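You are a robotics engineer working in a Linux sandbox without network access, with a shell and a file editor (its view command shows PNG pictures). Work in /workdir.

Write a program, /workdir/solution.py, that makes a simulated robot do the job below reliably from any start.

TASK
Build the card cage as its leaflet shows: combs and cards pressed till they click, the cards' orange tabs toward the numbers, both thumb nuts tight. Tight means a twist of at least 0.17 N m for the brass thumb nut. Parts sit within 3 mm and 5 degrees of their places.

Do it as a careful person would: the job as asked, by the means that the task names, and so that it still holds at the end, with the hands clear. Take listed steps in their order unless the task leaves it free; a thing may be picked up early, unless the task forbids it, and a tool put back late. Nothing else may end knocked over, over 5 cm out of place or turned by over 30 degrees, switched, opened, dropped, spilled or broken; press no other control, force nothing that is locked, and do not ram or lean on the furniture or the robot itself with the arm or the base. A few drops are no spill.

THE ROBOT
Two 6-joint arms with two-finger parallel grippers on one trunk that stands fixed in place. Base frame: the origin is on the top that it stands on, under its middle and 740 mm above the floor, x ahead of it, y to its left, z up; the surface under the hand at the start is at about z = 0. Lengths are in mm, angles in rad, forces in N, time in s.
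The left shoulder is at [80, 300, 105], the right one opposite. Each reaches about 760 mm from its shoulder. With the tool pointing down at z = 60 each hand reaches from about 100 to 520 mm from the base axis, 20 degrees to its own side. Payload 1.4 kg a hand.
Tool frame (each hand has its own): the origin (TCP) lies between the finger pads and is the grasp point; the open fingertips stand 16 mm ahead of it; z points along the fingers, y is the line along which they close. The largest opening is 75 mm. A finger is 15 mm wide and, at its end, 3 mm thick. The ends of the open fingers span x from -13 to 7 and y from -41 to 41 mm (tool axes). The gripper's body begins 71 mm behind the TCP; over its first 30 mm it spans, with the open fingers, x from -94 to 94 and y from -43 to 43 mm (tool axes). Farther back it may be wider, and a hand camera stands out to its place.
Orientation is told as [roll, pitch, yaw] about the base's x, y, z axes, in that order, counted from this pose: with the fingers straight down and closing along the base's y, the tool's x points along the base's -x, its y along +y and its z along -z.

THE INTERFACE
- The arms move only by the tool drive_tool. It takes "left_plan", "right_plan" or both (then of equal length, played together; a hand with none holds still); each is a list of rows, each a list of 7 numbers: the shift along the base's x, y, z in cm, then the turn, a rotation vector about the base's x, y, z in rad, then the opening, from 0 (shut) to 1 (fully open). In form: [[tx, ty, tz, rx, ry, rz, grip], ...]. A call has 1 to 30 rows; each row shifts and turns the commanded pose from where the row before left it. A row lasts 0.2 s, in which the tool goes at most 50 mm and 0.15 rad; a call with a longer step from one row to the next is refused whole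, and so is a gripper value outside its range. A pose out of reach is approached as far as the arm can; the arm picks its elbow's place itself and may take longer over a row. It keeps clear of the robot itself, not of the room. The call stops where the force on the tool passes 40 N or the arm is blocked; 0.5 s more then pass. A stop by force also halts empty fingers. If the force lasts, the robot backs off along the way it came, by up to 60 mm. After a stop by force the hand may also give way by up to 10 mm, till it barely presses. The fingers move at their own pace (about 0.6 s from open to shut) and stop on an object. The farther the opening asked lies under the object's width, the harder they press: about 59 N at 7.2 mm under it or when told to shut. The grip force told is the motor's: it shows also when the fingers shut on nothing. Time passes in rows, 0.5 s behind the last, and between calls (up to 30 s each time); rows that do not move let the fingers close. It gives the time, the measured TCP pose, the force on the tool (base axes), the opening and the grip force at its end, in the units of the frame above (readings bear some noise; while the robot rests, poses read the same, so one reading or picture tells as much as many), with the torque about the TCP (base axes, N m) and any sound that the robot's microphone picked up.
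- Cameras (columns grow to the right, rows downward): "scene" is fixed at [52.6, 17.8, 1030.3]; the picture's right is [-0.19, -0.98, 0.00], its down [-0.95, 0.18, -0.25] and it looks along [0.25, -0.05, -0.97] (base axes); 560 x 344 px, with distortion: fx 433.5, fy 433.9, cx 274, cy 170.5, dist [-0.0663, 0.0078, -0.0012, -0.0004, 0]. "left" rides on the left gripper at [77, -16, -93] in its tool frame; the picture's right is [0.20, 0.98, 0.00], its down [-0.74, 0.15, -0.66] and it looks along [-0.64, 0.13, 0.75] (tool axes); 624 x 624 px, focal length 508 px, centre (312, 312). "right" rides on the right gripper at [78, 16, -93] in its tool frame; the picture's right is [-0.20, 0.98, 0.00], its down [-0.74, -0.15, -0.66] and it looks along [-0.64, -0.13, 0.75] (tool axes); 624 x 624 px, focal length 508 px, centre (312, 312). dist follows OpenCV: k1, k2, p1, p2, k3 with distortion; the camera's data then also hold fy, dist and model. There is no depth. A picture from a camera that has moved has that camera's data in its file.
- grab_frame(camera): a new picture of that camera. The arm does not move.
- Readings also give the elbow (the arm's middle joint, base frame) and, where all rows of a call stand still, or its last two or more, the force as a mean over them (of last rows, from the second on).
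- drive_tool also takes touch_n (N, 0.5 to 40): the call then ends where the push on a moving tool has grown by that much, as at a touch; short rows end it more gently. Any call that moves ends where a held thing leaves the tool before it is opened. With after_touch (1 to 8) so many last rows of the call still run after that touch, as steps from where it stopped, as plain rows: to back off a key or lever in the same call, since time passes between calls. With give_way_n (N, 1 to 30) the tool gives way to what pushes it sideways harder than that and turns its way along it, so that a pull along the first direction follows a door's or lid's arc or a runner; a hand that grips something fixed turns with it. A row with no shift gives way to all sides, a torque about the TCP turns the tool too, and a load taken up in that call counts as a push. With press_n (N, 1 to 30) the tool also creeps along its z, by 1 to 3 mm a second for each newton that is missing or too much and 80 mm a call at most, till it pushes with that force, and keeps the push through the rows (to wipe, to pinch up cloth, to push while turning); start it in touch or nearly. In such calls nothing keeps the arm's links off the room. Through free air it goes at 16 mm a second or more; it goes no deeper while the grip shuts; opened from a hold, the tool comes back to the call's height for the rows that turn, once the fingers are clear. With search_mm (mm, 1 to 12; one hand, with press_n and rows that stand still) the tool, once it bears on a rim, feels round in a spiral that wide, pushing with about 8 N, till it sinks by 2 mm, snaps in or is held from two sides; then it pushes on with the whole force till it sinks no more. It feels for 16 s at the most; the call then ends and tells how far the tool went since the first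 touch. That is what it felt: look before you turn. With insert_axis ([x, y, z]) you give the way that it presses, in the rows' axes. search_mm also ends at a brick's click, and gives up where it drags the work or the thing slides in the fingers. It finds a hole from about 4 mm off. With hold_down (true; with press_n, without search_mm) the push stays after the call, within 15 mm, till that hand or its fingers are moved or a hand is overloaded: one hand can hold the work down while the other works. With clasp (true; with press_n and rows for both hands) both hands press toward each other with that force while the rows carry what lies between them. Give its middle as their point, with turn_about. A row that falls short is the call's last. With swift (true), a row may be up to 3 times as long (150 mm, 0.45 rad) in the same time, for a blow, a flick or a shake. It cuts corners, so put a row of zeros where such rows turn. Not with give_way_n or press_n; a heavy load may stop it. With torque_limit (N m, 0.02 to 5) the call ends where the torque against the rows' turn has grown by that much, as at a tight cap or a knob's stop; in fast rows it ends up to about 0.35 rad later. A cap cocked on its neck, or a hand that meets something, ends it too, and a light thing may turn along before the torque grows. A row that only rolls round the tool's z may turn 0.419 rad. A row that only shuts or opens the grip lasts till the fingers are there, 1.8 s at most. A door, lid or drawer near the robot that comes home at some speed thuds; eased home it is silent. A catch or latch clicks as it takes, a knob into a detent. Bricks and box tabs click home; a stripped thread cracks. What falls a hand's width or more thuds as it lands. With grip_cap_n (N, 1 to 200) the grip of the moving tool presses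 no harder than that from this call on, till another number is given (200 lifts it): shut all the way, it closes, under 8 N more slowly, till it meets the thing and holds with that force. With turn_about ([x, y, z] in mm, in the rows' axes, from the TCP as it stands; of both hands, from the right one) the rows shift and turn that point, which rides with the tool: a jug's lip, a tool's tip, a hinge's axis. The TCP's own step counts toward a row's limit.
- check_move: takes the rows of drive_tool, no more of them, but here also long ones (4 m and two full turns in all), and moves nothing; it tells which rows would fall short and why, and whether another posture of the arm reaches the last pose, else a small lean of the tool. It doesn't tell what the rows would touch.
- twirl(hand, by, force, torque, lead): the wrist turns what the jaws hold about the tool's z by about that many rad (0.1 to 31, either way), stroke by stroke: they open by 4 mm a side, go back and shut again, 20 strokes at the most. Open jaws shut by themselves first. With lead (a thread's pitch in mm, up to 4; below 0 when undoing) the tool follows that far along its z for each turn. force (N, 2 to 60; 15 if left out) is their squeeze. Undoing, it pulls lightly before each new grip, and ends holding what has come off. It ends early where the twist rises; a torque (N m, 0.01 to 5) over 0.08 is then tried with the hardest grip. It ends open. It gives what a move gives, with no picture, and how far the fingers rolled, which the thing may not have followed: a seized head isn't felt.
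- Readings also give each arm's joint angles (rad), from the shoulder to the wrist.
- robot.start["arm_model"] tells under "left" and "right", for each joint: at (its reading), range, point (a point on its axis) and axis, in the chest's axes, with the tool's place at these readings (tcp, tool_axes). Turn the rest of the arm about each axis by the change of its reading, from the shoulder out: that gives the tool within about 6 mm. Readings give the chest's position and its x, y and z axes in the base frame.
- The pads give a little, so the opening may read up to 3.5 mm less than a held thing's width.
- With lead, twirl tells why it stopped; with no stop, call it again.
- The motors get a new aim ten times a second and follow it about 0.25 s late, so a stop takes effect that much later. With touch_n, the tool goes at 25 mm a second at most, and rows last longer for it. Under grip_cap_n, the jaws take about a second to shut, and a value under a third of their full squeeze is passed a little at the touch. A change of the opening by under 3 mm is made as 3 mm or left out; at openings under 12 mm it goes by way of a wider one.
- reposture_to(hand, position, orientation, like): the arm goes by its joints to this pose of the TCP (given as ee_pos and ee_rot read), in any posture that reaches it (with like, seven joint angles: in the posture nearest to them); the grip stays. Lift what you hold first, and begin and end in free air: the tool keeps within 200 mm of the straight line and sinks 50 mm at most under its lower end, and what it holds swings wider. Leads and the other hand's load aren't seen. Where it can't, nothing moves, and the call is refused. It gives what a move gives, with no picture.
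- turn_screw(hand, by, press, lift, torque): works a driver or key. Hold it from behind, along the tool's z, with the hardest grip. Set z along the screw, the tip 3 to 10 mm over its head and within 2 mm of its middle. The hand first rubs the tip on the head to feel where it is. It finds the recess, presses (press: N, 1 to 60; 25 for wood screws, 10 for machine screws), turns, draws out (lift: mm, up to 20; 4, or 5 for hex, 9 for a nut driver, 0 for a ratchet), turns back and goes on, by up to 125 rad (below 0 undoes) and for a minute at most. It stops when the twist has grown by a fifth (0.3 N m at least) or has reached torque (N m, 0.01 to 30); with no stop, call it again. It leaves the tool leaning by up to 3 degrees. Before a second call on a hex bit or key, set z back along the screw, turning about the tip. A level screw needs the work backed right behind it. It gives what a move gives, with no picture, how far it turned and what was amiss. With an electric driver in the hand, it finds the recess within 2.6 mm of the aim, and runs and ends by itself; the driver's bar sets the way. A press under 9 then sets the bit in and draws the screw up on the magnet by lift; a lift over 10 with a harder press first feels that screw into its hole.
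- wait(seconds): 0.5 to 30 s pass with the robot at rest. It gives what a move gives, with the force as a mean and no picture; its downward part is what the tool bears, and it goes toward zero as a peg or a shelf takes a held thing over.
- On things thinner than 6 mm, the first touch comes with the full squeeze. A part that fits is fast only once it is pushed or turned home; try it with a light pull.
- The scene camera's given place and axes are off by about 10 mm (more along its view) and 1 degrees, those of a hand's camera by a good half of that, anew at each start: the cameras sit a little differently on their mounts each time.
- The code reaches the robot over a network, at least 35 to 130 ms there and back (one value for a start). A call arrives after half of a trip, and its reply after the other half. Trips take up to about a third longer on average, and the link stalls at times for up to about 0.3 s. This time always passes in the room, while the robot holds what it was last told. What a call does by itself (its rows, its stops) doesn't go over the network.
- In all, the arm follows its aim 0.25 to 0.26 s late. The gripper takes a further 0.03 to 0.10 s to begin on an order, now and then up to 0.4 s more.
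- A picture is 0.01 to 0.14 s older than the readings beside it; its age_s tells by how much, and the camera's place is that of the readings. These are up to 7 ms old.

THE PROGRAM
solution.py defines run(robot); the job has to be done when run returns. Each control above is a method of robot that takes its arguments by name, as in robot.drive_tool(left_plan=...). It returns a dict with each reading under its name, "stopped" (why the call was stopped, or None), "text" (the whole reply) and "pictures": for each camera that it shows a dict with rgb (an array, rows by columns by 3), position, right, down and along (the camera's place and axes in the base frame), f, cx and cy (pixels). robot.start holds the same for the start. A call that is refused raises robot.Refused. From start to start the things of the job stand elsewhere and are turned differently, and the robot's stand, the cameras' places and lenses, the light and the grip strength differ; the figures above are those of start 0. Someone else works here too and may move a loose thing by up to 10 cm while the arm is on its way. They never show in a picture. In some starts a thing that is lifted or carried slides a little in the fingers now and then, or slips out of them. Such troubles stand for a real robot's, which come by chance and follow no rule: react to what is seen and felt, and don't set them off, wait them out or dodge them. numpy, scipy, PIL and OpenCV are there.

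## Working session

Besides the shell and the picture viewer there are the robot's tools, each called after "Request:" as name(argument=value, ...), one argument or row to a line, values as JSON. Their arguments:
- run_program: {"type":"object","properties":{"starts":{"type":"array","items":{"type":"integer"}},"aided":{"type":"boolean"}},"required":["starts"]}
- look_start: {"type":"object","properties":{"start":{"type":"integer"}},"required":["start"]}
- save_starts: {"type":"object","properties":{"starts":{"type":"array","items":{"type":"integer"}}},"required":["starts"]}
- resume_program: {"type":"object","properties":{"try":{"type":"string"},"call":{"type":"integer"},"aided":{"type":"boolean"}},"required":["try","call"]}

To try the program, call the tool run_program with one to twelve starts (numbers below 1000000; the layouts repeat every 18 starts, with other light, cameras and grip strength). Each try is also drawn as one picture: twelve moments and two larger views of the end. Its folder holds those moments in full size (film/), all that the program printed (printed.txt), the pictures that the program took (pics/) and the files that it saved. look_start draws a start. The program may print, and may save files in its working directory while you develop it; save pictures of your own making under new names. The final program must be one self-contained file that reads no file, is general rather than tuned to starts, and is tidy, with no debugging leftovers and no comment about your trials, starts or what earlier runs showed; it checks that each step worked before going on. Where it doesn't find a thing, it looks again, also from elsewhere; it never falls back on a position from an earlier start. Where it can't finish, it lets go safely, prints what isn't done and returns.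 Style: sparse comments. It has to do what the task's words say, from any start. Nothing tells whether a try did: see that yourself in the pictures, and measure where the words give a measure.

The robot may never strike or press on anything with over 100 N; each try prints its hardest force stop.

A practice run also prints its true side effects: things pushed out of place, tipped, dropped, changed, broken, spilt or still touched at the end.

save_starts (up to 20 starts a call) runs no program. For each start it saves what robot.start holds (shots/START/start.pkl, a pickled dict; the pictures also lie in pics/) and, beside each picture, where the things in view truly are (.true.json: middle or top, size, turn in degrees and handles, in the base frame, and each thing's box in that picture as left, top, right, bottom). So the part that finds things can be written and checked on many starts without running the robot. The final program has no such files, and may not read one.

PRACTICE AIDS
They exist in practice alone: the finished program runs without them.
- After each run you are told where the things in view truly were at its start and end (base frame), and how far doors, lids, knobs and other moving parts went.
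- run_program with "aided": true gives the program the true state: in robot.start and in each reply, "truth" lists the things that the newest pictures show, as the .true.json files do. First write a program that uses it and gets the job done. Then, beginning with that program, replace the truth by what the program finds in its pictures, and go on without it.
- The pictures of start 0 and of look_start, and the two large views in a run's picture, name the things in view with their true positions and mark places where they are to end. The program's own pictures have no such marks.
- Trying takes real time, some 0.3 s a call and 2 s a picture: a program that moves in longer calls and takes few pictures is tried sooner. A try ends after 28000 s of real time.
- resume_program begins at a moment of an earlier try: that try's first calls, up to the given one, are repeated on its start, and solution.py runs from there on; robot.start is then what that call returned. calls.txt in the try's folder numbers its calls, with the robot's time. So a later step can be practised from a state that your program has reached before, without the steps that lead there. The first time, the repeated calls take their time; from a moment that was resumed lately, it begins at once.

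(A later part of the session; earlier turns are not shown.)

```bash
cd /workdir; cat lib/g_arm.py lib/h_cell.py
```

```text
# ---------------------------------------------------------------- arms

def box_distances(balls, boxes):
    """For each ball (x, y, z, radius), how far it stays from the nearest of some boxes (pose, half sizes)."""
    axes = np.stack([inv(M)[:3] for M, _ in boxes], 1).reshape(-1, 4).astype(np.float32)
    half = np.array([h for _, h in boxes], np.float32).T[..., None]
    points = np.c_[balls[:, :3], np.ones(len(balls))].astype(np.float32)
    out = np.abs(axes @ points.T).reshape(3, len(boxes), -1) - half
    return (np.sqrt((np.maximum(out, 0) ** 2).sum(0)) + np.minimum(out.max(0), 0)).min(0) - balls[:, 3]


def ball_distance(A, B):
    return (norm(A[:, None, :3] - B[:, :3]) - A[:, None, 3] - B[:, 3]).min()


def carried(M, balls):
    return np.c_[at(M, balls[:, :3]), balls[:, 3]]


def between(A, B, n):
    """n poses along the straight way from A to B, ending with B."""
    return [nudge(A, gap(B, A) * (k + 1) / n) for k in range(n)]


def wander(ends, free, tries):
    """Grows random trees of postures from two ends till they meet; gives the way between them, or None."""
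    trees = [[[q]] for q in ends]
    for k in range(tries):
        tree, rest = trees[k % 2], trees[1 - k % 2]
        aim = np.clip(ends[RNG.integers(2)] + RNG.normal(0, .55, 6) + [0, -.25, 0, 0, 0, 0], LOW + .08, HIGH - .08)
        branch = min(tree, key=lambda way: norm(way[-1] - aim))
        aim = branch[-1] + unit(aim - branch[-1]) * min(norm(aim - branch[-1]), RNG.uniform(.1, .9))
        if free(branch[-1], aim):
            tree.append(branch + [aim])
            nearest = min(rest, key=lambda way: norm(way[-1] - aim))
            if free(aim, nearest[-1]):
                way = (tree[-1] + nearest[::-1])[::1 - k % 2 * 2]
                for i in range(len(way) - 2, 0, -1):
                    if free(way[i - 1], way[i + 1]):
                        del way[i]
                return way
    return None


PLAY = np.r_[np.full(3, 1.), np.full(3, .003)]
STIFFNESS = np.array([110., 150, 110, 13, 9, 9])


class Arm:
    """One arm. Its true pose is its read pose, corrected by what the cameras have shown.

    Its share of the cell's state holds the offsets of its joints, its base and its camera, and its passing play.
    """

    def __init__(self, cell, side, index):
        self.cell, self.side = cell, side
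        self.errors, self.slack = slice(index, index + 21), slice(index + 15, index + 21)
        self.held, self.G, self.hold, self.grip, self.q = None, None, None, 1., None
        self.read(cell.robot.start)
        self.told_mount = inv(self.reading) @ camera_pose(cell.robot.start['pictures'][side])
        self.mount = self.told_mount
        self.white = np.full(3, 120.)

    def read(self, reply):
        roll, pitch, yaw = reply[self.side + '_ee_rot']
        self.width = reply[self.side + '_grip_width']
        self.force, self.torque = (np.array(reply[self.side + key]) for key in ('_contact_force', '_wrist_torque'))
        reading = T(Rz(yaw) @ Ry(pitch) @ Rx(roll) @ DOWN, reply[self.side + '_ee_pos'])
        q = ik(self.side, reading)
        way = 0 if self.q is None else norm(q - self.q)
        if way > .004:
            self.cell.forget(self.slack, np.diag(PLAY ** 2), .85 * np.exp(-way / .5))
        self.reading, self.q = reading, q
        if self.held:
            self.held.M = self.tool @ inv(self.G)

    def pose(self, q, state=None):
        x = (self.cell.state if state is None else state)[self.errors]
        return nudge(moved(fk(self.side, q + x[:6]), x[6:9]), x[15:])

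    def camera(self, q, state=None):
        x = (self.cell.state if state is None else state)[self.errors]
        return self.pose(q, state) @ nudge(self.mount, x[9:15])

    def solve(self, M):
        x = self.cell.state[self.errors]
        return ik(self.side, moved(nudge(M, -x[15:]), -x[6:9])) - x[:6]

    @property
    def tool(self):
        return self.pose(self.q)

    @property
    def other(self):
        return next(arm for arm in self.cell.arms if arm is not self)

    def covers(self):
        """The solids of this arm, as far as they hide things from its own camera."""
        x = self.cell.state[self.errors]
        shoulder, elbow, root, _, swivel = chain(self.side, self.q + x[:6])[0] + x[6:9]
        return hand_covers(self.tool, self.width) + [link_cover(shoulder, elbow), link_cover(root, swivel)]

    def balls(self, q, width):
        """Balls that enclose the upper arm, the rest of the links, and the hand."""
        x = self.cell.state[self.errors]
        (shoulder, elbow, root, wrist, swivel), tool = chain(self.side, q + x[:6])
        motor = swivel + 50 * Rz(q[0]) @ Ry(q[1:4].sum()) @ UP
        upper = np.c_[np.linspace(shoulder, elbow, 6) + x[6:9], np.full(6, 46)]
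        fore = np.c_[np.vstack([np.linspace(root, wrist, 5), swivel, motor]) + x[6:9], [58, 52, 50, 50, 54, 46, 46]]
        return upper, fore, carried(moved(tool, x[6:9] + x[15:18]), hand_balls(width))

    def clearance(self, qs, width=None, load=None, ignore=(), other=None, floor=0):
        """How far each posture stays from all things, and from a floor; `load` is a held shape with its grasp."""
        width = self.width if width is None else width
        boxes = self.cell.boxes([self.held, *ignore])
        theirs = np.vstack(self.other.balls(*(other or (self.other.q, self.other.width))))
        result = []
        for q in qs:
            upper, fore, hand = self.balls(q, width)
            if load:
                hand = np.vstack([hand, carried(self.pose(q) @ inv(load[1]), load[0].balls)])
            mine = np.vstack([upper[2:], fore, hand])
            near = theirs[norm(theirs[:, :3] - hand[0, :3]) < 330]
            room = min(box_distances(mine, boxes).min(), ball_distance(hand, upper), ball_distance(mine[:11], theirs),
                       ball_distance(hand, near) if len(near) else np.inf)
            result.append((room, (mine[:, 2] - mine[:, 3]).min() - floor))
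        return np.array(result).reshape(-1, 2)

    def berth(self, q, width, other):
        """How far a posture stays from the rest of the robot, whose own guard may ask for some centimetres."""
        upper, fore, hand = self.balls(q, width)
        mine, theirs = np.vstack([upper[2:], fore, hand]), np.vstack(self.other.balls(*other)[:2])
        return min(box_distances(mine, TRUNK.bulk).min(), ball_distance(hand, upper), ball_distance(mine, theirs),
                   ball_distance(fore, self.other.balls(*other)[2]))

    @property
    def load(self):
        return self.held and (self.held.shape, self.G)

    # ---- moving

    def call(self, control, **arguments):
        reply = getattr(self.cell.robot, control)(**arguments)
        for arm in self.cell.arms:
            arm.read(reply)
        self.cell.listen(reply)
        return reply

    def play(self, qs, rest=0, free=False, **options):
        """Goes through postures, one a row, as steps from where the arm is read; `free` if nothing is to stop it."""
        poses = [self.reading] + [fk(self.side, q) for q in qs]
        rows = [[*(d[:3] / 10), *d[3:], self.grip] for d in map(gap, poses[1:], poses)] + [[0] * 6 + [self.grip]] * rest
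        for k in range(0, len(rows), 30):
            options[self.side + '_plan'] = np.array(rows[k:k + 30], float).tolist()
            reply = self.call('drive_tool', **options)
            if 'would meet' in reply['text']:
                raise Trouble('the arm comes too close to the robot')
            if reply['stopped'] and free:
                raise Trouble('stopped on the way: %s' % reply['stopped'])
            if reply['stopped']:
                break
        return reply

    def glide(self, M, step=8., **options):
        """Goes along a straight line."""
        d = gap(M, self.tool)
        qs = [self.solve(N) for N in between(self.tool, M, int(max(norm(d[:3]) / step, norm(d[3:]) / .08)) + 1)]
        if min(map(leeway, qs)) < -.03:
            raise Trouble('out of reach')
        return self.play([np.clip(q, LOW + .005, HIGH - .005) for q in qs], **options)

    def push(self, force, point):
        """A step toward pressing straight down on a point with a force, free of side loads."""
        J = np.array([gap(fk(self.side, self.q + 1e-5 * e), self.reading) for e in np.eye(6)])
        missing = np.r_[force * UP - self.force, np.cross(point - self.tool[:3, 3], UP) * force / 1000 - self.torque]
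        step = -.5 * (J * [100, 100, 100, 1e5, 1e5, 1e5]) @ missing / STIFFNESS
        return self.play([self.q + step * k / 3 for k in (1, 2, 3)], rest=3)

    def settle(self, M, within=.7, points=((0, 0, 0),), tries=4):
        """Corrects the pose till some points that ride with the tool are close enough to their places."""
        for _ in range(tries):
            if norm((at(M, points) - at(self.tool, points)) * [1, 1, .5]).max() < within:
                break
            self.glide(M)

    def open(self, width):
        grip = float(np.clip(width / 75, 0, 1))
        if grip != self.grip:
            self.grip = grip
            self.play([], rest=1)

    def shut(self, force=200):
        self.grip = 0.
        self.play([], rest=1, grip_cap_n=force)

    def sweep(self, a, b, step):
        """Postures from a to b, about `step` mm apart."""
        n = int(np.abs(b - a) @ [480, 450, 350, 260, 200, 170] * .7 / step) + 1
        return list(np.linspace(a, b, n + 1)[1:])

    def route(self, goal):
        """Corner postures of a short, low way to a goal that keeps well off everything between its ends."""
        ends = np.array([self.q, goal])
        margins = self.clearance(ends, load=self.load, floor=55) - 1.5
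        tips = np.array([self.pose(q)[:3, 3] for q in ends])

        def free(a, b):
            qs = self.sweep(a, b, 12)
            if min(map(leeway, qs)) < min(0, leeway(ends[0])):
                return False
            for some in (qs[2::5], qs):
                away = norm(np.array([self.pose(q)[:3, 3] for q in some]).reshape(-1, 1, 3) - tips)
                need = np.minimum(want, (margins + want * away[..., None] / (120, 70)).min(1))
                if (self.clearance(some, load=self.load, floor=55) < need).any():
                    return False
            return True

        arcs = sorted(itertools.product((10, 35, 60, 90), (0, 50, 110)), key=sum) if self.held else []
        detours = [[self.solve(moved(self.pose(q), [-retreat, 0, tips[:, 2].max() + higher - tip[2]]))
                    for q, tip in zip(ends, tips)] for higher, retreat in arcs]
        detours += [ends + by * np.array([0, -1, .3, .5, 0, 0]) for by in (.15, .3, .55)]
        ways = [ends] + [[ends[0], *np.clip(corners, LOW + .05, HIGH - .05), goal] for corners in detours]
        for want, tries in ((30, 0), (23, 500), (14, 500)):
            way = next((way for way in ways if all(map(free, way, way[1:]))), None)
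            if way is not None or (way := wander(ends, free, tries)):
                return way
        raise NoWay('no free way')

    def move(self, goal):
        """Goes to a posture through free air."""
        for _ in range(3):
            way = self.route(goal)
            fine = np.array([way[0]] + [q for a, b in zip(way, way[1:]) for q in self.sweep(a, b, 4)])
            poses = [fk(self.side, q) for q in fine]
            steps = [max(norm(d[:3]) / 38, norm(d[3:]) / .125) for d in map(gap, poses[1:], poses)]
            length = np.r_[0, np.cumsum(steps)]
            rows = np.arange(int(length[-1] + 2.5), 0, -1)
            pace = np.minimum(1, np.minimum(rows - 1, rows[::-1]) / 2.5 + .3)
            marks = np.cumsum(pace) / pace.sum() * length[-1]
            self.play(np.array([np.interp(marks, length, joint) for joint in fine.T]).T, free=True)
            if norm(self.q - goal) < .15:
                return
        raise Trouble('the arm does not get there')

    def park(self):
        if norm(self.q - PARK[self.side]) > .1:
            self.move(PARK[self.side])

    # ---- looking

    def look(self):
        reply = self.cell.robot.grab_frame(camera=self.side)
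        picture = reply['pictures'][self.side]
        self.cell.listen(reply)
        covers = self.covers() + self.other.covers() + [(CAMERA, self.other.tool)]
        view = View(picture, self.camera(self.q), self.white, covers)
        view.arm, view.q = self, self.q
        return view

    def find_mount(self, pictures):
        """Where the camera sits on the hand, from the outline of the open fingers."""
        shape, views = finger_outline(75), [View(picture, self.told_mount, self.white) for picture in pictures]
        starts = [moved(slid(T(), shape, views[0], s), depth * self.told_mount[:3, 2])
                  for s in shifts(shape, T(), views[0], [], 56, 2) for depth in (0, -8, 8)]
        fits = [Fit(shape, T(), spread(6, .008), views[:1], reach=(20, 14, 9, 5), start=M) for M in starts]
        fit = Fit(shape, T(), spread(6, .008), views, reach=(5, 3), start=max(fits, key=lambda fit: fit.found).M)
        if fit.share > .55:
            self.mount = inv(fit.M) @ self.told_mount
        else:
            self.cell.forget(slice(self.errors.start + 9, self.slack.start), spread(5, .008))


# ---------------------------------------------------------------- the work cell

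FRAME, PART = slice(0, 6), slice(6, 12)
PARK = {side: np.array([.1 * sign, -.4, .35, 1.2, 0, 0]) for side, sign in SIGN.items()}


def block(x, y, z):
    V = box(x, y, z)
    return T(p=V.mean(0)), np.ptp(V, axis=0) / 2


class Cell:
    """The robot and what it knows of the room.

    A Kalman filter joins the errors of the cage's pose, of the pose of the part in work, and of both arms.
    """

    def __init__(self, robot):
        self.robot, self.things, self.cage, self.part = robot, [Thing('trunk', TRUNK, T())], None, None
        arm = np.r_[np.full(6, .03), 8, 8, 3, np.full(3, .6), np.full(3, .003), PLAY]
        self.state, self.cov = np.zeros(54), np.diag(np.r_[np.ones(12), arm, arm] ** 2)
        self.arms = [Arm(self, side, 12 + 21 * k) for k, side in enumerate(SIGN)]
        self.unseen = [block((130, 900), (-900, 900), (0, 85)), block((370, 900), (-900, 900), (0, 275)),
                       block((600, 900), (-900, 900), (0, 1500)), block((-900, 900), (-900, -420), (0, 1500))]

    def boxes(self, ignore=()):
        return self.unseen + [(thing.M @ M, half) for thing in self.things if thing not in ignore
                              for M, half in thing.shape.bulk]

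    def scenery(self, *ignore):
        return [(thing.shape, thing.M) for thing in self.things if thing not in ignore]

    def add(self, thing):
        self.things.append(thing)
        return thing

    def forget(self, which, cov, keep=0.):
        self.state[which] *= keep
        self.cov[which] *= keep
        self.cov[:, which] *= keep
        self.cov[which, which] += (1 - keep ** 2) * cov

    def fix_frame(self):
        """From now on everything is told relative to where the cage is taken to be."""
        self.cov -= self.cov[:, FRAME] @ np.linalg.solve(self.cov[FRAME, FRAME] + spread(.01, 1e-5), self.cov[FRAME])

    def focus(self, part, cov):
        """Makes a part the one in work; its spread is along the tool's axes if it is held."""
        self.part = part
        self.forget(PART, cov)

    def listen(self, reply):
        if self.part and 'snap' in str(reply.get('heard')):
            self.part.clicked = True

    def holder(self, thing):
        return next((arm for arm in self.arms if arm.held is thing), None)

    def where(self, thing, state):
        arm = self.holder(thing)
        if arm:
            return arm.pose(arm.q, state) @ nudge(T(), state[PART]) @ inv(arm.G)
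        return nudge(thing.M, state[FRAME if thing is self.cage else PART])

    def sight(self, view, thing, share=.5, least=12):
        """Fits the cage or the part in work in an arm's newest view, and refines the state."""
        def seen(state):
            return gap(view.C @ inv(view.arm.camera(view.q, state)) @ self.where(thing, state), thing.M)

        view.C = view.arm.camera(view.q)
        H = np.array([seen(self.state + 1e-4 * e) / 1e-4 for e in np.eye(len(self.state))]).T
        S = H @ self.cov @ H.T + spread(.2, .001)
        fit = search(thing.shape, thing.M, S, view, self.scenery(thing))
        d = gap(fit.M, thing.M)
        if fit.share < share or fit.found < least or d @ np.linalg.solve(S, d) > 45:
            return None
        gain = self.cov @ H.T @ np.linalg.inv(S)
        self.state, self.cov = self.state + gain @ d, self.cov - gain @ (S - fit.cov) @ gain.T
        for each in filter(None, (self.cage, self.part)):
            each.M = self.where(each, self.state)
            arm = self.holder(each)
            if arm:
                arm.G = inv(each.M) @ arm.tool
        self.state[:12] = 0
        view.C, view.covers[:5] = view.arm.camera(view.q), view.arm.covers()
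        return fit

    def observe(self, arm):
        """A new view, in which the cage corrects the arm."""
        view = arm.look()
        view.anchor = self.cage.M if self.cage and self.sight(view, self.cage, least=30) else None
        return view

    def shown(self, C, points, scenery):
        """Which points a camera at C would see."""
        local = at(inv(C), points)
        far, _ = cast(scenery, C[:3, 3], unit(points - C[:3, 3]))
        return (np.abs(local[:, :2]).max(1) < .58 * local[:, 2]) & (far > norm(local) - 3)

    def viewpoints(self, arm, points, distance, prefer, ignore=(), passing=()):
        """The best free postures from which an arm's camera sees some points, clear of postures of the other arm."""
        target, options, best = points.mean(0), [], []
        others = [(q, arm.other.width) for q in (arm.other.q, *passing)]
        cases = [(arm.width, other) for other in others] + [(0, None)]
        for turn, steep, roll, far in itertools.product(
                np.arange(16) * PI / 8, (.55, .8, 1.05, 1.3), np.arange(-3, 4) * .45, (.7, 1, 1.3, 1.7, 2.2)):
            R = Rz(turn) @ Ry(steep) @ [[0, 0, 1], [1, 0, 0], [0, 1, 0]] @ Rz(roll)
            C = T(R @ Rx(-.26), target - R[:, 2] * distance * far)
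            q = ik(arm.side, C @ inv(arm.mount))
            if leeway(q) > .03:
                cost = max(far - 1, 5 * (1 - far)) + .5 * abs(steep - 1) + .12 * norm(q - arm.q)
                options.append((cost + prefer(C, q), C))
        scenery = self.scenery(arm.held, *ignore) + arm.other.covers() + [(CAMERA, arm.other.tool)]
        for cost, C in sorted(options, key=first):
            if len(best) == 3 and cost > best[-1][0]:
                break
            q = arm.solve(C @ inv(arm.mount))
            rooms = (arm.clearance([q], width, arm.load, other=other).min() for width, other in cases)
            if leeway(q) > .05 and all(room > 28 for room in rooms):
                shown = self.shown(C, points, scenery + hand_covers(arm.pose(q), arm.width))
                berth = min(arm.berth(q, arm.width, other) for other in others)
                cost += 4 * (1 - shown.mean()) + 2 * ramp(berth, 50, 28)
                best = sorted(best + [(cost, q)] * int(shown.any()), key=first)[:3]
        return [q for _, q in best]

    def aim(self, arm, points, distance, prefer, **options):
        """Moves an arm's camera to where it sees some points; tells whether it could."""
        for q in self.viewpoints(arm, points, distance, prefer, **options):
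            with contextlib.suppress(NoWay):
                arm.move(q)
                return True
        return False

    def glance(self, arm, points, distance, earlier=(), **options):
        """A view of some points, from another side than the earlier views if that can be had; or None."""
        middle = points.mean(0)

        def alike(C, q):
            return sum(max(0, 1 - norm(unit(middle - view.eye) - unit(middle - C[:3, 3])) / .5)
                       * (1 + max(0, 1 - norm(view.q - q))) for view in earlier)

        if not arm.other.held:
            arm.other.park()
        return self.observe(arm) if self.aim(arm, points, distance, alike, **options) else None

    def scan(self, low, high, times, views):
        """Adds views till each spot of a patch of the table, or of low things on it, has been seen so many times."""
        columns = box(*(np.arange(a + 20, b, 40) for a, b in zip(low, high)), np.arange(5, 120, 15))
        solid = [(thing.M @ M, half) for thing in self.things for M, half in thing.shape.bulk]
        taken = (box_distances(np.c_[columns, np.zeros(len(columns))], solid) < 4).reshape(-1, 8)
        top = (taken * np.arange(1, 9)).max(1)
        points = columns.reshape(-1, 8, 3)[top < 8, top[top < 8]]
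        points = points[np.isinf([cast(self.scenery(), p, UP[None])[0][0] for p in points])]
        near = norm(points[:, None] - points) < 150

        def covered(view):
            return self.shown(view.C, points, self.scenery() + view.covers) & (norm(points - view.eye) < 480)

        need = times - sum(map(covered, views), np.zeros(len(points)))
        for arm in sorted(self.arms, key=lambda arm: -norm(arm.q - PARK[arm.side])):
            while (wanted := (need > 0) & (points[:, 1] * SIGN[arm.side] > -20)).any():
                group = near[np.argmax((near @ (need * wanted)) * wanted)] & wanted
                earlier = [view for view in views if self.shown(view.C, points[group], []).mean() > .5]
                need[group] -= .5
                glances = (self.glance(each, points[group], 280, earlier) for each in (arm, arm.other))
                if view := next(filter(None, glances), None):
                    views.append(view)
                    need -= covered(view) * np.where(group, .5, 1)
        return views
```

```bash
cd /workdir; cat lib/i_kinds.py lib/j_survey.py
```

```text
# ---------------------------------------------------------------- kinds of parts

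X, Y = np.eye(3)[:2]
Grasp = collections.namedtuple('Grasp', 'cost G width')


def grasps(width, points, closings, approach, pitches, cost=0., depth=16):
    """Tool poses in a part's frame: each point lies `depth` ahead of the TCP, with the tool pitched about it."""
    found = []
    for (k, point), closing, pitch in itertools.product(enumerate(points), closings, pitches):
        R = np.array([np.cross(closing, approach), closing, approach]).T @ Ry(pitch)
        G = T(R, point - depth * R[:, 2] - 6.5 * abs(np.sin(pitch)) * approach * (depth > 15))
        found.append(Grasp(cost + .1 * k + 2 * (pitch - pitches[0]) ** 2, G, width))
    return found


def edge_grasps(depth):
    """Grasps of a card by its upper and lower edge, with the fingertips reaching so far past its plane."""
    return [grasp for s in (1, -1) for width, places in ((63, (-4, -20, 12)), (55.7, (33, -37))) for grasp in
            grasps(width, box(places, [s * depth], [63 - width / 2]), [UP, -UP], s * Y, (0, -.15, .15, -.35), .8)]


def turns(n, span=2 * PI):
    return np.arange(n) * span / n


def likes(n, height=None):
    """The moves that take a part into itself: n turns, and turning it over if its height is given."""
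    upright = [T(Rz(a)) for a in turns(n)]
    return upright + [M @ T(Rx(PI), [0, 0, height]) for M in upright if height]


@dataclasses.dataclass(eq=False)
class Kind:
    """What the parts of one kind share. Heights count from the seat."""
    rests: list  # ways to rest at the start: pose and turns
    doubt: np.ndarray = dataclasses.field(default_factory=lambda: spread([4, 4, 1.], [.015, .015, .05]))
    stand: Shape = None
    lies: list = ()  # steady poses on the bare table
    likes: list = None
    grasps: list = None
    makeshifts: list = ()  # grasps only for picking it up after a fall
    skims: list = ()  # grasps only for picking it off the bare table
    stages: tuple = ()  # heights at which it is lined up, and how closely
    caught: float = 0.  # below this height it is on its way into the seat
    seated: float = 2.2  # below this height it has arrived
    play: float = 3.  # farther beside its seat than this, it stands on the rim
    points: tuple = ((0, 0, 0),)  # what has to meet the cage
    clicks: bool = False


PITCHES = (-.2, -.35, -.05, -.5, .12, -.65, .3, -.8)
FEW = (-.2, -.5, .12, -.75)
COMB_ON_SIDE = T(Ry(PI / 2), [-17.6, 0, 6])
COMBS = Kind(
    [(T(), turns(60, PI)), (COMB_ON_SIDE, turns(120))], lies=[T(), COMB_ON_SIDE], likes=likes(2),
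    grasps=grasps(12, box([0], (0, 14, -14, 42, -42), [18]), [X], -UP, PITCHES)
    + grasps(35.2, box([-4.4], (14, -14, 42, -42, 70, -70, 91, -91), [17.6]), [UP, -UP], -X, FEW)
    + grasps(12, box([0], (42, -42, 14, -14, 70, -70), [16]), [X], UP, FEW, .3),
    makeshifts=grasps(12, box([0], (70, -70, 91, -91), [22]), [X], -UP, FEW, .5),
    stages=((15, 1.2),), caught=7, seated=3, points=((0, PIN_Y, 0), (0, -PIN_Y, 0)), clicks=True)
CARD_KIND = Kind(
    [(T(p=[0, 0, 5]), turns(48))], stand=HOLDER, lies=[T(Rx(PI / 2), [0, 31, 4]), T(Rx(-PI / 2), [0, -31, 2])],
    likes=likes(1),
    grasps=grasps(1.6, box((-2, -14, 12, 26), [0], [45]), [Y, -Y], -UP, PITCHES)
    + grasps(1.6, box([31], [0], (30, 42)), [Y, -Y], -X, FEW, .5),
    makeshifts=grasps(1.6, box([-31], [0], (38, 24)), [Y, -Y], X, FEW, .5)
    + grasps(1.6, box((-4, -20, 12), [0], [12]), [Y, -Y], UP, FEW, .5) + edge_grasps(5),
    skims=edge_grasps(-1),
    stages=((27, 1.5), (10, 1.)), caught=7.5, seated=3, play=1.5, points=((-40, 0, 7), (40, 0, 7)), clicks=True)
PILLARS = Kind(
    [(T(p=[0, 0, 4]), [0])], stand=PEG, lies=[T()], likes=likes(24, 68.3),
    grasps=grasps(15, box([0], [0], (42, 52, 30)), [Y], -UP, (-.5, -.7, -.9, -1.1), depth=8)
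    + grasps(15, box([-5.7], [0], (34, 50, 18)), [Y], -X, (-.2, -.5, .2, .5), .5),
    stages=((90, 1.),), caught=79)
BARS = Kind(
    [(T(p=[0, 0, 6]), turns(60, PI))], spread([4, 4, 4.], [.1, .1, .04]), lies=[T()], likes=likes(2),
    grasps=grasps(20, box([0], (14, -14, 42, -42), [1.6]), [X], -UP, PITCHES)
    + grasps(20, box([0], (42, -42, 70, -70), [6.6]), [X], UP, FEW, .3),
    makeshifts=grasps(20, box([0], (70, -70, 100, -100), [1.6]), [X], -UP, FEW, .5)
    + grasps(8.2, box([-4], (14, -14, 42, -42, 70, -70), [4.1]), [UP, -UP], -X, FEW, .5),
    stages=((22, 1.2),), caught=12, seated=2.5, points=((0, STUD_Y, 0), (0, -STUD_Y, 0)))
NUTS = Kind(
    [(T(), [0])], lies=[T()], likes=likes(24), grasps=grasps(24.8, box([0], [0], [3]), [Y], -UP, (*PITCHES, .45, .6)),
    makeshifts=grasps(24.8, box([0], [0], [3, 5]), [Y], -UP, (-.2, .7, .76, .85))[1:]
    + grasps(24.8, box([0], [0], [11]), [Y], UP, FEW) + grasps(24.8, box([-7], [0], [8.5]), [Y], -X, (0, -.5, .5)),
    stages=((13.5, 1.),), caught=7.5, seated=7.5)
TRAYS, RESTS = Kind([(T(), turns(9, PI / 2))]), Kind([(T(), turns(12, PI))])

# The leaflet's steps: name, shape, kind and seat.
STEPS = ([('comb', COMB, COMBS, T(p=[x, 0, 0])) for x in (PIN_X, -PIN_X)]
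         + [(name + ' card', CARD[name], CARD_KIND, T(p=[0, (3 - k) * PITCH, 5.9])) for k, name in enumerate(CARDS)]
         + [('pillar', PILLAR, PILLARS, T(p=[0, y, 0])) for y in (STUD_Y, -STUD_Y)]
         + [('bar', BAR, BARS, T(p=[0, 0, 68.3]))]
         + [('nut', NUT, NUTS, T(p=[0, y, 76.5])) for y in (STUD_Y, -STUD_Y)])


# ---------------------------------------------------------------- getting to know the room

PLAINNESS = ('bar', 'red card', 'green card', 'yellow card', 'blue card', 'pillar', 'nut', 'black card', 'comb',
             'white card')


def learn_camera(arm):
    """Finds the camera's white and its place on the hand."""
    views = []
    for turn in (0, .45, .9):
        q = ik(arm.side, T(DOWN, [220, 300 * SIGN[arm.side], 140]))
        arm.move(np.r_[-turn * SIGN[arm.side], q[1:]])
        views.append(arm.look())
    arm.white = table_white(views)
    arm.find_mount([view.picture for view in views])
    arm.park()


def spot_cage(view, near):
    """The share of the cage's outline that a view shows at the likeliest place, and that place."""
    plan = Plan([view], near[:2] - (200, 300), near[:2] + (200, 300), [])
    fits = [search(CAGE, M @ T(p=[0, k * PITCH, 0]), spread(25, .06), view, [])
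            for score, M in plan.candidates(BOARD_TOP, T(p=[0, 0, BOARD]), np.arange(-6, 7) * .08, 2)
            for k in (0, 2, -2) if score > .1]
    fit = max(fits, key=lambda fit: 3 * fit.found - 2 * max(fit.count, 150), default=None)
    if not fit or fit.found < 100:
        return 0, None
    ray = fit.M[:3, 3] - view.eye
    return fit.share, T(Rz(gap(fit.M, T())[5]), view.eye + ray * (BOARD - view.eye[2]) / ray[2])


def find_cage(cell):
    """Finds the cage in a view that holds all of it, as its slots are easily miscounted."""
    outskirts = box((-60, 0, 60), (-140, 0, 140), [0])
    for y, arm in itertools.product((-140, 60, -300, 260), cell.arms[::-1]):
        M, views = T(p=[390, y, BOARD]), []
        while len(views) < 3 and (view := cell.glance(arm, at(M, outskirts), 400, views)):
            views.append(view)
            share, M = spot_cage(view, M[:3, 3])
            if share < .55:
                break
            if share > .9 - .05 * len(views) and cell.shown(view.C, at(M, outskirts * .85), view.covers).mean() > .75:
                cell.cage = Thing('cage', CAGE, M)
                cell.forget(FRAME, spread([25, 25, .3], [.001, .001, .1]))
                if cell.sight(view, cell.cage, share - .05, 100):
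                    cell.add(cell.cage)
                    return arm
                cell.cage = None
    raise Trouble('the cage is not to be seen')


def calibrate(cell, arm):
    """Learns an arm's errors from views of the cage."""
    views = []
    for _ in range(9):
        view = cell.glance(arm, at(cell.cage.M, box((-50, 0, 50), np.arange(-2, 3) * 55, [13])), 240, views)
        views += [view] if view else []
        anchored = [view for view in views if view.anchor is not None]
        if len(anchored) == 5:
            break
    return anchored


def patch(cell, x=(-400, 240), y=(-365, 485)):
    """Corners of a patch of the table, given from the cage's middle."""
    middle = cell.cage.M[:2, 3]
    return np.maximum(middle + (x[0], y[0]), (20, -900)), middle + (x[1], y[1])


def find_leaflet(cell, views):
    for times in (2, 4):
        cell.scan(*patch(cell, (60, 140), (-340, 340)), times, views)
        plan = Plan(views, *patch(cell, (50, 220), (-365, 400)), cell.scenery())
        score, M = plan.candidates(LEAFLET_FOOT, T(), np.arange(-20, 21) * .015, 1)[0]
        if score > .35:
            cell.add(Thing('leaflet', LEAFLET, M @ T(p=[85, 0, 0])))
            cell.unseen.pop()
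            return


def variants(thing, M):
    """Poses that are easily mistaken for M."""
    if thing.kind is COMBS:
        over = [M @ T(Rx(PI), [0, 0, 35.2])] if M[2, 2] < .5 else []
        return [M @ T(p=[0, y, 0]) for y in (14, -14, 28, -28)] + over
    if thing.kind is BARS:
        level = T(Rz(np.arctan2(-M[0, 1], M[1, 1])), at(M, BAR.middle))
        return [level @ T(Ry(roll)) @ T(p=-BAR.middle) for roll in (0, .25, -.25, .5, -.5)]
    return [M @ T(Rz(PI))] if thing.kind is CARD_KIND else []


def find(cell, things, views, low, high):
    """Looks for things within a patch of the table, and gives those that it has not found."""
    plan, missing = Plan(views, low, high, cell.scenery()), []
    for thing in things:
        kind = thing.kind
        stand = [kind.stand] if kind.stand else []
        taken = [(each.M, (96, 225)) for each in cell.things if each.name == 'leaflet']
        taken += [(each.M, (50, 24)) for each in cell.things if each.name == 'stand' and kind is RESTS]

        def tried(M):
            return refine(thing.shape, M, kind.doubt, views, cell.scenery() + [(shape, M) for shape in stand])

        options = [option for rest, angles in kind.rests
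                   for option in plan.candidates(thing.shape, rest, angles, 3, taken)]
        fits = [tried(M) for score, M in options if score > max(.15, .65 * max(map(first, options)))]
        for share, M in sorted(fits, key=first, reverse=True)[:1 + (kind is COMBS)]:
            fits += map(tried, variants(thing, M) if share > .25 else [])
        share, M = max(fits, key=first, default=(0, None))
        if share > (.6 if kind is RESTS else .47):
            thing.M = M
            new = [thing] + [Thing('stand', shape, M) for shape in stand]
            plan.cover([(each.shape, each.M) for each in map(cell.add, new)])
        else:
            missing.append(thing)
    return missing


def levelled(shape, M):
    """The two poses next to M in which a shape lies or stands squarely."""
    axes = sorted(M[:3, :3].T * np.sign(M[2, :3, None] + 1e-9), key=lambda axis: -axis[2])[:2]
    return [pivot(Rotation.align_vectors(UP, axis)[0].as_matrix(), at(M, shape.middle)) @ M for axis in axes]


def hunt(cell, part, views, low, high, levels=np.arange(2, 135, 4)):
    """How well the likeliest pose of a part fits some views, and that pose; the part may lie in any way."""
    shape = part.shape

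    def tried(score, M, doubt=.08):
        share, M = refine(shape, M, spread(4, [doubt, doubt, .08]), views, cell.scenery(part))
        return share * np.sqrt(score / options[0][0]), M, score

    options = Plan(views, low, high, cell.scenery(part)).poses(shape, levels, 10) if views else []
    options = [(score, M) for score, M in options
               if (np.abs(at(M, shape.middle)[:2] - (low + high) / 2) < (high - low) / 2 + 15).all()]
    fits = []
    for score, M in options:
        if score > max(map(first, fits), default=0) ** 2 * options[0][0] and score > 0:
            fits.append(tried(score, M))
    if not fits:
        return 0, None
    _, M, score = max(fits, key=first)
    fits += [tried(score, N, .02) for N in levelled(shape, M)]
    M = max(fits, key=first)[1]
    turned = [Rx(PI)] * (part.kind in (COMBS, NUTS)) + [Ry(PI / 2)] * (part.kind in (COMBS, BARS))
    fits += [tried(score, M @ pivot(R, shape.middle)) for R in turned]
    fits += [tried(score, max(fits, key=first)[1] @ T(p=[0, y, 0])) for y in (14, -14) * (part.kind is COMBS)]
    quality, M, _ = max(fits, key=first)
    return quality, M @ pivot(Ry(PI), shape.middle) if part.kind is BARS and M[2, 2] < 0 else M


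def explore(cell):
    """Calibrates the arms and finds everything; gives the parts."""
    for arm in cell.arms:
        arm.park()
    for arm in cell.arms:
        learn_camera(arm)
    arm = find_cage(cell)
    views = calibrate(cell, arm)
    cell.add(Thing('bench', BENCH, cell.cage.M))
    cell.unseen[1:] = [block((cell.cage.M[0, 3] + 62, 900), (-900, 900), (0, 275))]
    views += calibrate(cell, arm.other)
    cell.fix_frame()
    for view in views:
        D = cell.cage.M @ inv(view.anchor)
        view.C, view.covers = D @ view.C, [(shape, D @ M) for shape, M in view.covers]
    cell.things[-1].M = cell.cage.M
    find_leaflet(cell, views)
    parts = [Thing(name, shape, kind=kind) for name, shape, kind, _ in STEPS]
    missing = [Thing('tray', TRAY, kind=TRAYS)] + sorted(parts, key=lambda part: PLAINNESS.index(part.name))
    missing += [Thing('rest', REST, kind=RESTS) for _ in range(2)]
    for times in (3, 5, 8):
        missing = find(cell, missing, cell.scan(*patch(cell), times, views), *patch(cell))
        if not set(missing) & set(parts):
            break
    del cell.unseen[0]
    return parts
```

```bash
cd /workdir; cat lib/k_plan.py
```

```text
# ---------------------------------------------------------------- planning holds

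# An arm with its tool's pose G in a part's frame. The fingers open by `spare` beyond the part's width, and come
# in at G @ askew where they cannot come in squarely.
Hold = collections.namedtuple('Hold', 'cost arm G width spare askew', defaults=[np.eye(4)])
Way = collections.namedtuple('Way', 'cost first meeting last')
APPROACH, LIFT, HAND_OVER = 45, 40, 3.
EDGEWISE = 50  # a wider grip holds a card by its edges
FINGERTIP = np.array([.5, 0, 16])
PAD = box(np.linspace(-5, 6, 6), [0], np.arange(18.5, 4, -1))


def back(tool, by):
    return moved(tool, -by * tool[:3, 2])


def lean(tool):
    return np.arccos(np.clip(-tool[2, 2], -1, 1))


def ease(arm, poses, least=.03):
    """The cost and the postures of some tool poses; None if one is out of reach."""
    qs = []
    for M in poses:
        qs.append(arm.solve(M))
        if leeway(qs[-1]) < least:
            return None
    return .03 / (min(map(leeway, qs)) + .02) + .1 * qs[0][5] ** 2 + .3 * qs[0][4] ** 2, qs


def tightness(room):
    return 4 / max(room, .1) ** 1.2


def room_for(arm, part, qs, width):
    return arm.clearance(qs, width, ignore=[part], other=(PARK[arm.other.side], 75))[:, 0].min()


def best_hold(arm, part, M, grasp, rise, spares, askew=np.eye(4)):
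    """The best way for an arm to hold a part at M by a grasp, under any of the part's likenesses; or None."""
    options, best = [], None
    for like in part.kind.likes:
        tool = M @ like @ grasp.G @ askew
        if tool[2, 2] < -.3 and (way := ease(arm, [tool, moved(tool, rise * UP), back(tool, APPROACH)])):
            unlike = [norm(gap(tool, missed) / (60, 60, 60, 1, 1, 1)) for by, missed in part.misses if by is arm]
            options.append((way[0] + 1.5 * ramp(np.array(unlike), 1.2, .3).sum(), way[1], like @ grasp.G))
    for cost, qs, G in sorted(options, key=first):
        for spare in spares:
            if best and best.cost <= cost + tightness(spare / 2 + 1):
                break
            balls = carried(M @ G @ askew, hand_balls(grasp.width + spare))
            if (balls[:, 2] - balls[:, 3]).min() > .2 and room_for(arm, part, qs[:1], grasp.width + spare) > 1:
                room = room_for(arm, part, [*qs, (qs[0] + qs[2]) / 2], grasp.width + spare)
                room = min(room, *(room_for(arm, part, qs[:1], grasp.width + k * spare) + 2 for k in (0, .5)))
                berth = arm.berth(qs[0], grasp.width + spare, (PARK[arm.other.side], 75))
                total = cost + tightness(min(room, spare / 2 + 1)) + 1.5 * ramp(berth, 36, 8)
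                if room > 1 and (not best or total < best.cost):
                    best = Hold(total, arm, G, grasp.width, spare, askew)
    return best and best._replace(cost=best.cost + grasp.cost)


def stand_of(cell, part):
    return next((thing for thing in cell.things if thing.name == 'stand' and norm(gap(thing.M, part.M)[:3]) < 10), None)


def rise(cell, part):
    """How far a part has to be lifted to be free."""
    x, y, z = np.abs(at(inv(cell.cage.M), part.M[:3, 3]))
    pinned = part.kind is PILLARS and x < 5 and abs(y - STUD_Y) < 5
    return max(LIFT, (STUD_TOP + 12 - z) * pinned)


def bite(shape, G, width):
    """How far both pads reach over the faces that they are to hold."""
    reaches = []
    for side in (Y, -Y):
        touch, foul = (shape.contains(at(G, PAD + side * (width / 2 + beyond))) for beyond in (-.6, 1.5))
        if foul.any() or not touch.any() or abs(PAD[touch, 0].mean() - FINGERTIP[0]) > 3:
            return -np.inf
        reaches.append(FINGERTIP[2] - PAD[touch, 2].min())
    return min(reaches)


def improvised(part, count):
    """Grasps varied at random, each with a skew; the soundest first."""
    bases, options = [*part.kind.grasps, *part.kind.makeshifts], []
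    for k in RNG.integers(len(bases), size=count):
        cost, G, width = bases[k]
        slide, depth, pitch, skew = RNG.normal(0, (14, 9, .4, .4)) * RNG.random(4) ** (1, 1, .5, .7)
        G = G @ T(p=[slide, 0, -abs(depth)]) @ pivot(Ry(pitch), FINGERTIP)
        askew = pivot(Rx(skew), np.array([0, -np.sign(skew) * width / 2, 13]))
        if abs(skew) < .7 and any((part.M @ like @ G @ askew)[2, 2] < -.3 for like in part.kind.likes):
            reach = bite(part.shape, G, width) + 6 * (width > EDGEWISE)
            cost += 1.5 * pitch ** 2 + 5 * skew ** 2 + 6 * ramp(reach, 10, 3) ** 2
            cost += RNG.random() * (.2 + len(part.misses))
            if width > EDGEWISE:
                G, askew = G @ askew, np.eye(4)
            if reach > 4:
                options.append((Grasp(cost, G, width), askew))
    return sorted(options, key=lambda option: option[0].cost)


def ways_to_take(cell, part, effort=1):
    """Holds by which a part can be picked up, the best first; where no usual one is good, it improvises."""
    def holds(grasp, askew=np.eye(4)):
        spares = [spare for spare in (24, 14, 11, 8) if 25 * abs(askew[2, 1]) + 5 < spare < 75 - grasp.width]
        return filter(None, (best_hold(arm, part, part.M, grasp, height, spares, askew) for arm in cell.arms))

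    options, height, loose = list(part.kind.grasps), rise(cell, part), not stand_of(cell, part)
    if loose:
        options += part.kind.makeshifts
        tips = box([0], (-30, 30), [16])
        options += [grasp for grasp in part.kind.skims if at(part.M @ grasp.G, tips)[:, 2].max() < 8]
    ways = [hold for grasp in options for hold in holds(grasp)]
    if loose and min(map(first, ways), default=np.inf) > 2.5 - .5 * len(part.misses):
        for grasp, askew in improvised(part, effort * 12000 // len(part.kind.likes)):
            if len(ways) < 20 or grasp.cost < sorted(map(first, ways))[10]:
                ways += holds(grasp, askew)
    return sorted(ways, key=first)[:60]


def paths_out(cell, part):
    """Paths, as shifts, along which a fallen part can slide to roomy places; the most promising first."""
    steps = np.arange(-32, 33) * 8.
    shifts = box(steps, steps, [0])
    points = at(part.M, np.vstack([part.shape.balls[::3, :3], part.shape.skin[0][::3]]))
    loose = [thing for thing in cell.things if thing.kind is NUTS and not thing.done]
    boxes = cell.boxes([part, *loose])
    nuts = [(nut.M @ M, half) for nut in loose if nut is not part for M, half in NUT.bulk]

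    def rooms(points, boxes):
        return np.array([box_distances(np.c_[point + shifts, np.full(len(shifts), 3)], boxes) for point in points])

    def rubs(boxes):
        room = rooms(points + 4 * UP, boxes)
        return np.maximum(np.minimum(room[:, [len(shifts) // 2]], 0) - room - .5, 0).max(0)

    room = rooms(np.minimum(points, [np.inf, np.inf, 4]), boxes + nuts).min(0)
    toll = 1 + 6 * rubs(boxes) + (.4 * rubs(nuts) if nuts else 0) + ramp(room, 15, 0)
    toll += sum(40 * ramp(norm((part.centre + shifts - snag)[:, :2]), 16, 8) for snag in part.snags)
    toll *= RNG.uniform(.8, 1.2, len(toll))
    links = cKDTree(shifts).sparse_distance_matrix(cKDTree(shifts), 12).tocsr().multiply(toll)
    costs, before = dijkstra(links, indices=len(shifts) // 2, return_predecessors=True)
    costs += 600 * ramp(room, 4, -4) - 5 * np.minimum(room, 30) + 1e4 * (norm(shifts) < 20)
    costs += 600 * ramp(rooms([part.centre * (1, 1, 0) + 130 * UP], boxes)[0], 70, 30)
    reach = norm(np.abs(part.centre + shifts)[:, :2] - (80, 300))
    costs += 5 * np.maximum(np.abs(reach - 310) - 90, 0)
    for _ in range(50):
        path = [costs.argmin()]
        costs[norm(shifts - shifts[path[0]]) < 20] = np.inf
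        for _ in range(100):
            path += [before[path[-1]]] * int(before[path[-1]] >= 0)
        yield shifts[path[::-1]]


def way_to_drag(cell, part):
    """An arm and the tool poses through which its shut fingers, pressed on a part, draw it into the open; or None."""
    def promise(path):
        M, flat = part.M, min((rest @ like for rest in part.kind.lies for like in part.kind.likes),
                              key=lambda N: -N[2, :3] @ part.M[2, :3])
        flat = T(Rz(gap(M, flat)[5])) @ flat
        part.M = moved(flat, (part.centre + path[-1] - at(flat, part.shape.middle)) * (1, 1, 0))
        cost, part.M = min(map(first, ways_to_take(cell, part, 0)), default=9), M
        return cost < 3

    paths, starts, options = list(paths_out(cell, part)), [], []
    path = next(filter(promise, paths), paths[0])
    for point in at(part.M, RNG.permutation(part.shape.skin[0])[:20]):
        spot = point + (part.centre - point) * min(1, .1 + 12 / norm(part.centre - point)) + 200 * UP
        drop, covered = (cast(things, spot, -UP[None])[0][0] for things in ([(part.shape, part.M)], cell.scenery(part)))
        for arm in cell.arms * 70 * int(drop < covered):
            turn, tilt, roll = RNG.uniform((-PI, 0, -PI), (PI, .95, PI))
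            tool = T(Rz(turn) @ DOWN @ Ry(tilt) @ Rz(roll), spot - (drop - 3) * UP) @ T(p=-FINGERTIP)
            if (way := ease(arm, [tool, moved(tool, LIFT * UP)])) and (room := room_for(arm, part, way[1], 0)) > 1:
                lever = norm((spot - part.centre)[:2])
                cost = way[0] + lean(tool) + tightness(room) + .02 * lever / (1 + len(part.snags))
                starts.append((cost + .3 * len(part.snags) * RNG.random(), arm, tool))
    for cost, arm, tool in sorted(starts, key=first)[:80]:
        def free(M):
            way = ease(arm, [M, moved(M, LIFT * UP)])
            return way and room_for(arm, part, way[1], 0) > 1

        tools = list(itertools.takewhile(free, (moved(tool, shift) for shift in path)))
        options += [(cost - 8 * len(tools) / len(path), arm, tools)] * (len(tools) > 2)
        if len(tools) == len(path):
            break
    return min(options, key=first)[1:] if options else None


@functools.cache
def meeting_poses(side):
    places = RNG.uniform((170, -150, 150), (340, 150, 320), (8000, 3))
    poses = map(T, Rotation.random(8000, RNG).as_matrix(), places)
    return [(slack, M) for M in poses if (slack := leeway(ik(side, M))) > .12]


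def meeting(part, giver, taker):
    """A posture of the giver in which the other arm can take a part over, and that arm's hold; or None."""
    def hand(hold, G, away):
        return carried(back(G, away), hand_balls(hold.width + 20))

    def apart(G, stages):
        return min(ball_distance(hand(giver, giver.G, a), hand(taker, G, b)) for a, b in stages)

    options = [(apart(G, [(0, 0)]), G) for G in (like @ taker.G for like in part.kind.likes)]
    for room, G in sorted(options, key=first, reverse=True)[:2]:
        if room < 7 or apart(G, [(0, 20), (0, APPROACH), (20, 0), (APPROACH, 0)]) < 7:
            continue
        step = inv(giver.G) @ G
        ranked = []
        for slack, M in meeting_poses(giver.arm.side):
            if (theirs := leeway(ik(taker.arm.side, M @ step))) > .1:
                upward = (M @ step @ taker.arm.mount)[2, 2]
                ranked.append((min(slack, theirs) - .15 * upward + .3 * len(part.misses) * RNG.random(), M))
        for _, M in sorted(ranked, key=first, reverse=True)[:20]:
            mine, theirs = (ease(hold.arm, [N, back(N, APPROACH)], .1) for hold, N in ((giver, M), (taker, M @ step)))
            if not mine or not theirs:
                continue
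            a, b = mine[1][0], theirs[1][0]
            alone = giver.arm.clearance(mine[1], giver.width, (part.shape, giver.G), [part], (PARK[taker.arm.side], 75))
            rooms = [taker.arm.clearance(theirs[1], taker.width + 20, None, [part], (a, giver.width), 60).min(),
                     giver.arm.clearance(mine[1], giver.width + 20, None, [part], (b, taker.width), 60).min()]
            if alone.min() > 20 and min(rooms) > 6:
                return a, taker._replace(G=G, spare=20)
    return None


def first_holds(cell, part):
    arm = cell.holder(part)
    return [arm.hold._replace(cost=0, G=arm.G)] if arm else ways_to_take(cell, part)


def plan(cell, part, starts, goal):
    """The cheapest way of a part from one of some holds to a pose, with at most two hand-overs; or None."""
    def ending(arm, grasp):
        return best_hold(arm, part, goal, grasp, part.kind.stages[0][0] + 10, (12, 7))

    def met(a, b):
        key = a.arm, id(a.G), id(b.G)
        if key not in known:
            known[key] = meeting(part, a, b)
        return known[key]

    known = {}
    ways = [(a.cost + b.cost, [a, b]) for a in starts if (b := ending(a.arm, Grasp(0, a.G, a.width)))]
    if starts and min(map(first, ways), default=np.inf) > HAND_OVER + starts[0].cost:
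        ends = sorted(filter(None, (ending(arm, grasp) for arm in cell.arms for grasp in part.kind.grasps)), key=first)
        ways += [(a.cost + HAND_OVER + b.cost, [a, b, b]) for a in starts for b in ends if a.arm is not b.arm]
        for arm in cell.arms:
            ways += [(a.cost + 2 * HAND_OVER + grasp.cost + b.cost, [a, Hold(0, arm.other, *grasp[1:], 20), b, b])
                     for a in [a for a in starts if a.arm is arm][:12] for grasp in part.kind.grasps
                     for b in [b for b in ends if b.arm is arm][:12]]
    for cost, holds in sorted(ways, key=first):
        if all(met(a, b) for a, b in zip(holds[:-2], holds[1:])):
            return Way(cost, holds[0], met(*holds[:2]) if len(holds) > 2 else None, holds[-1])
    return None


def free_places(cell, part, rests):
    """Poses for a part that rests on the bare table in one of some ways, the roomiest and handiest first."""
    boxes = cell.boxes([part])
    poses = [T(Rz(turn), spot) @ rest for spot in box(np.arange(160, 350, 20), np.arange(-300, 200, 20), [0])
             for rest in rests for turn in ([0] if part.kind is NUTS else turns(4))]
    rooms = [box_distances(carried(M, part.shape.balls[::3]), boxes).min() for M in poses]
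    ranked = [(.1 * norm(M[:2, 3] - (270, -100)) - min(room, 45), M) for M, room in zip(poses, rooms) if room > 12]
    return [M for _, M in sorted(ranked, key=first)[:60]]


def hemmed_in(cell, part):
    """Whether a part would be hard to pick up beside the built cage."""
    things = cell.things
    cell.things = [thing for thing in things if thing.kind in (None, TRAYS, RESTS, NUTS)]
    cell.things += [Thing(name, shape, cell.cage.M @ seat) for name, shape, kind, seat in STEPS if kind is not NUTS]
    cost = min(map(first, ways_to_take(cell, part)), default=np.inf)
    cell.things = things
    return cost


def turning_holds(cell, nut):
    """The holds, all round a nut on its stud, through which one arm can best turn it clockwise."""
    options = []
    for arm, grasp in itertools.product(cell.arms, NUTS.grasps):
        holds = []
        for turn in -turns(48):
            G = T(Rz(turn)) @ grasp.G
            way = ease(arm, [nut.M @ G, moved(nut.M @ G, 8 * UP), back(nut.M @ G, 25)], .07)
            free = way and room_for(arm, nut, way[1][:1], grasp.width + 12) > 2
            holds.append(Hold(way[0] + grasp.cost, arm, G, grasp.width, 12) if free else None)
        for k, n in itertools.product(range(48), (4, 6, 8, 11, 14, 17)):
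            run = (holds + holds)[k:k + n]
            if all(run) and ease(arm, [back(nut.M @ run[0].G, APPROACH)]):
                options.append((np.mean([hold.cost for hold in run]) + 10 / n, run))
    if not options:
        raise Trouble('no arm can turn it')
    return min(options, key=first)[1]
```

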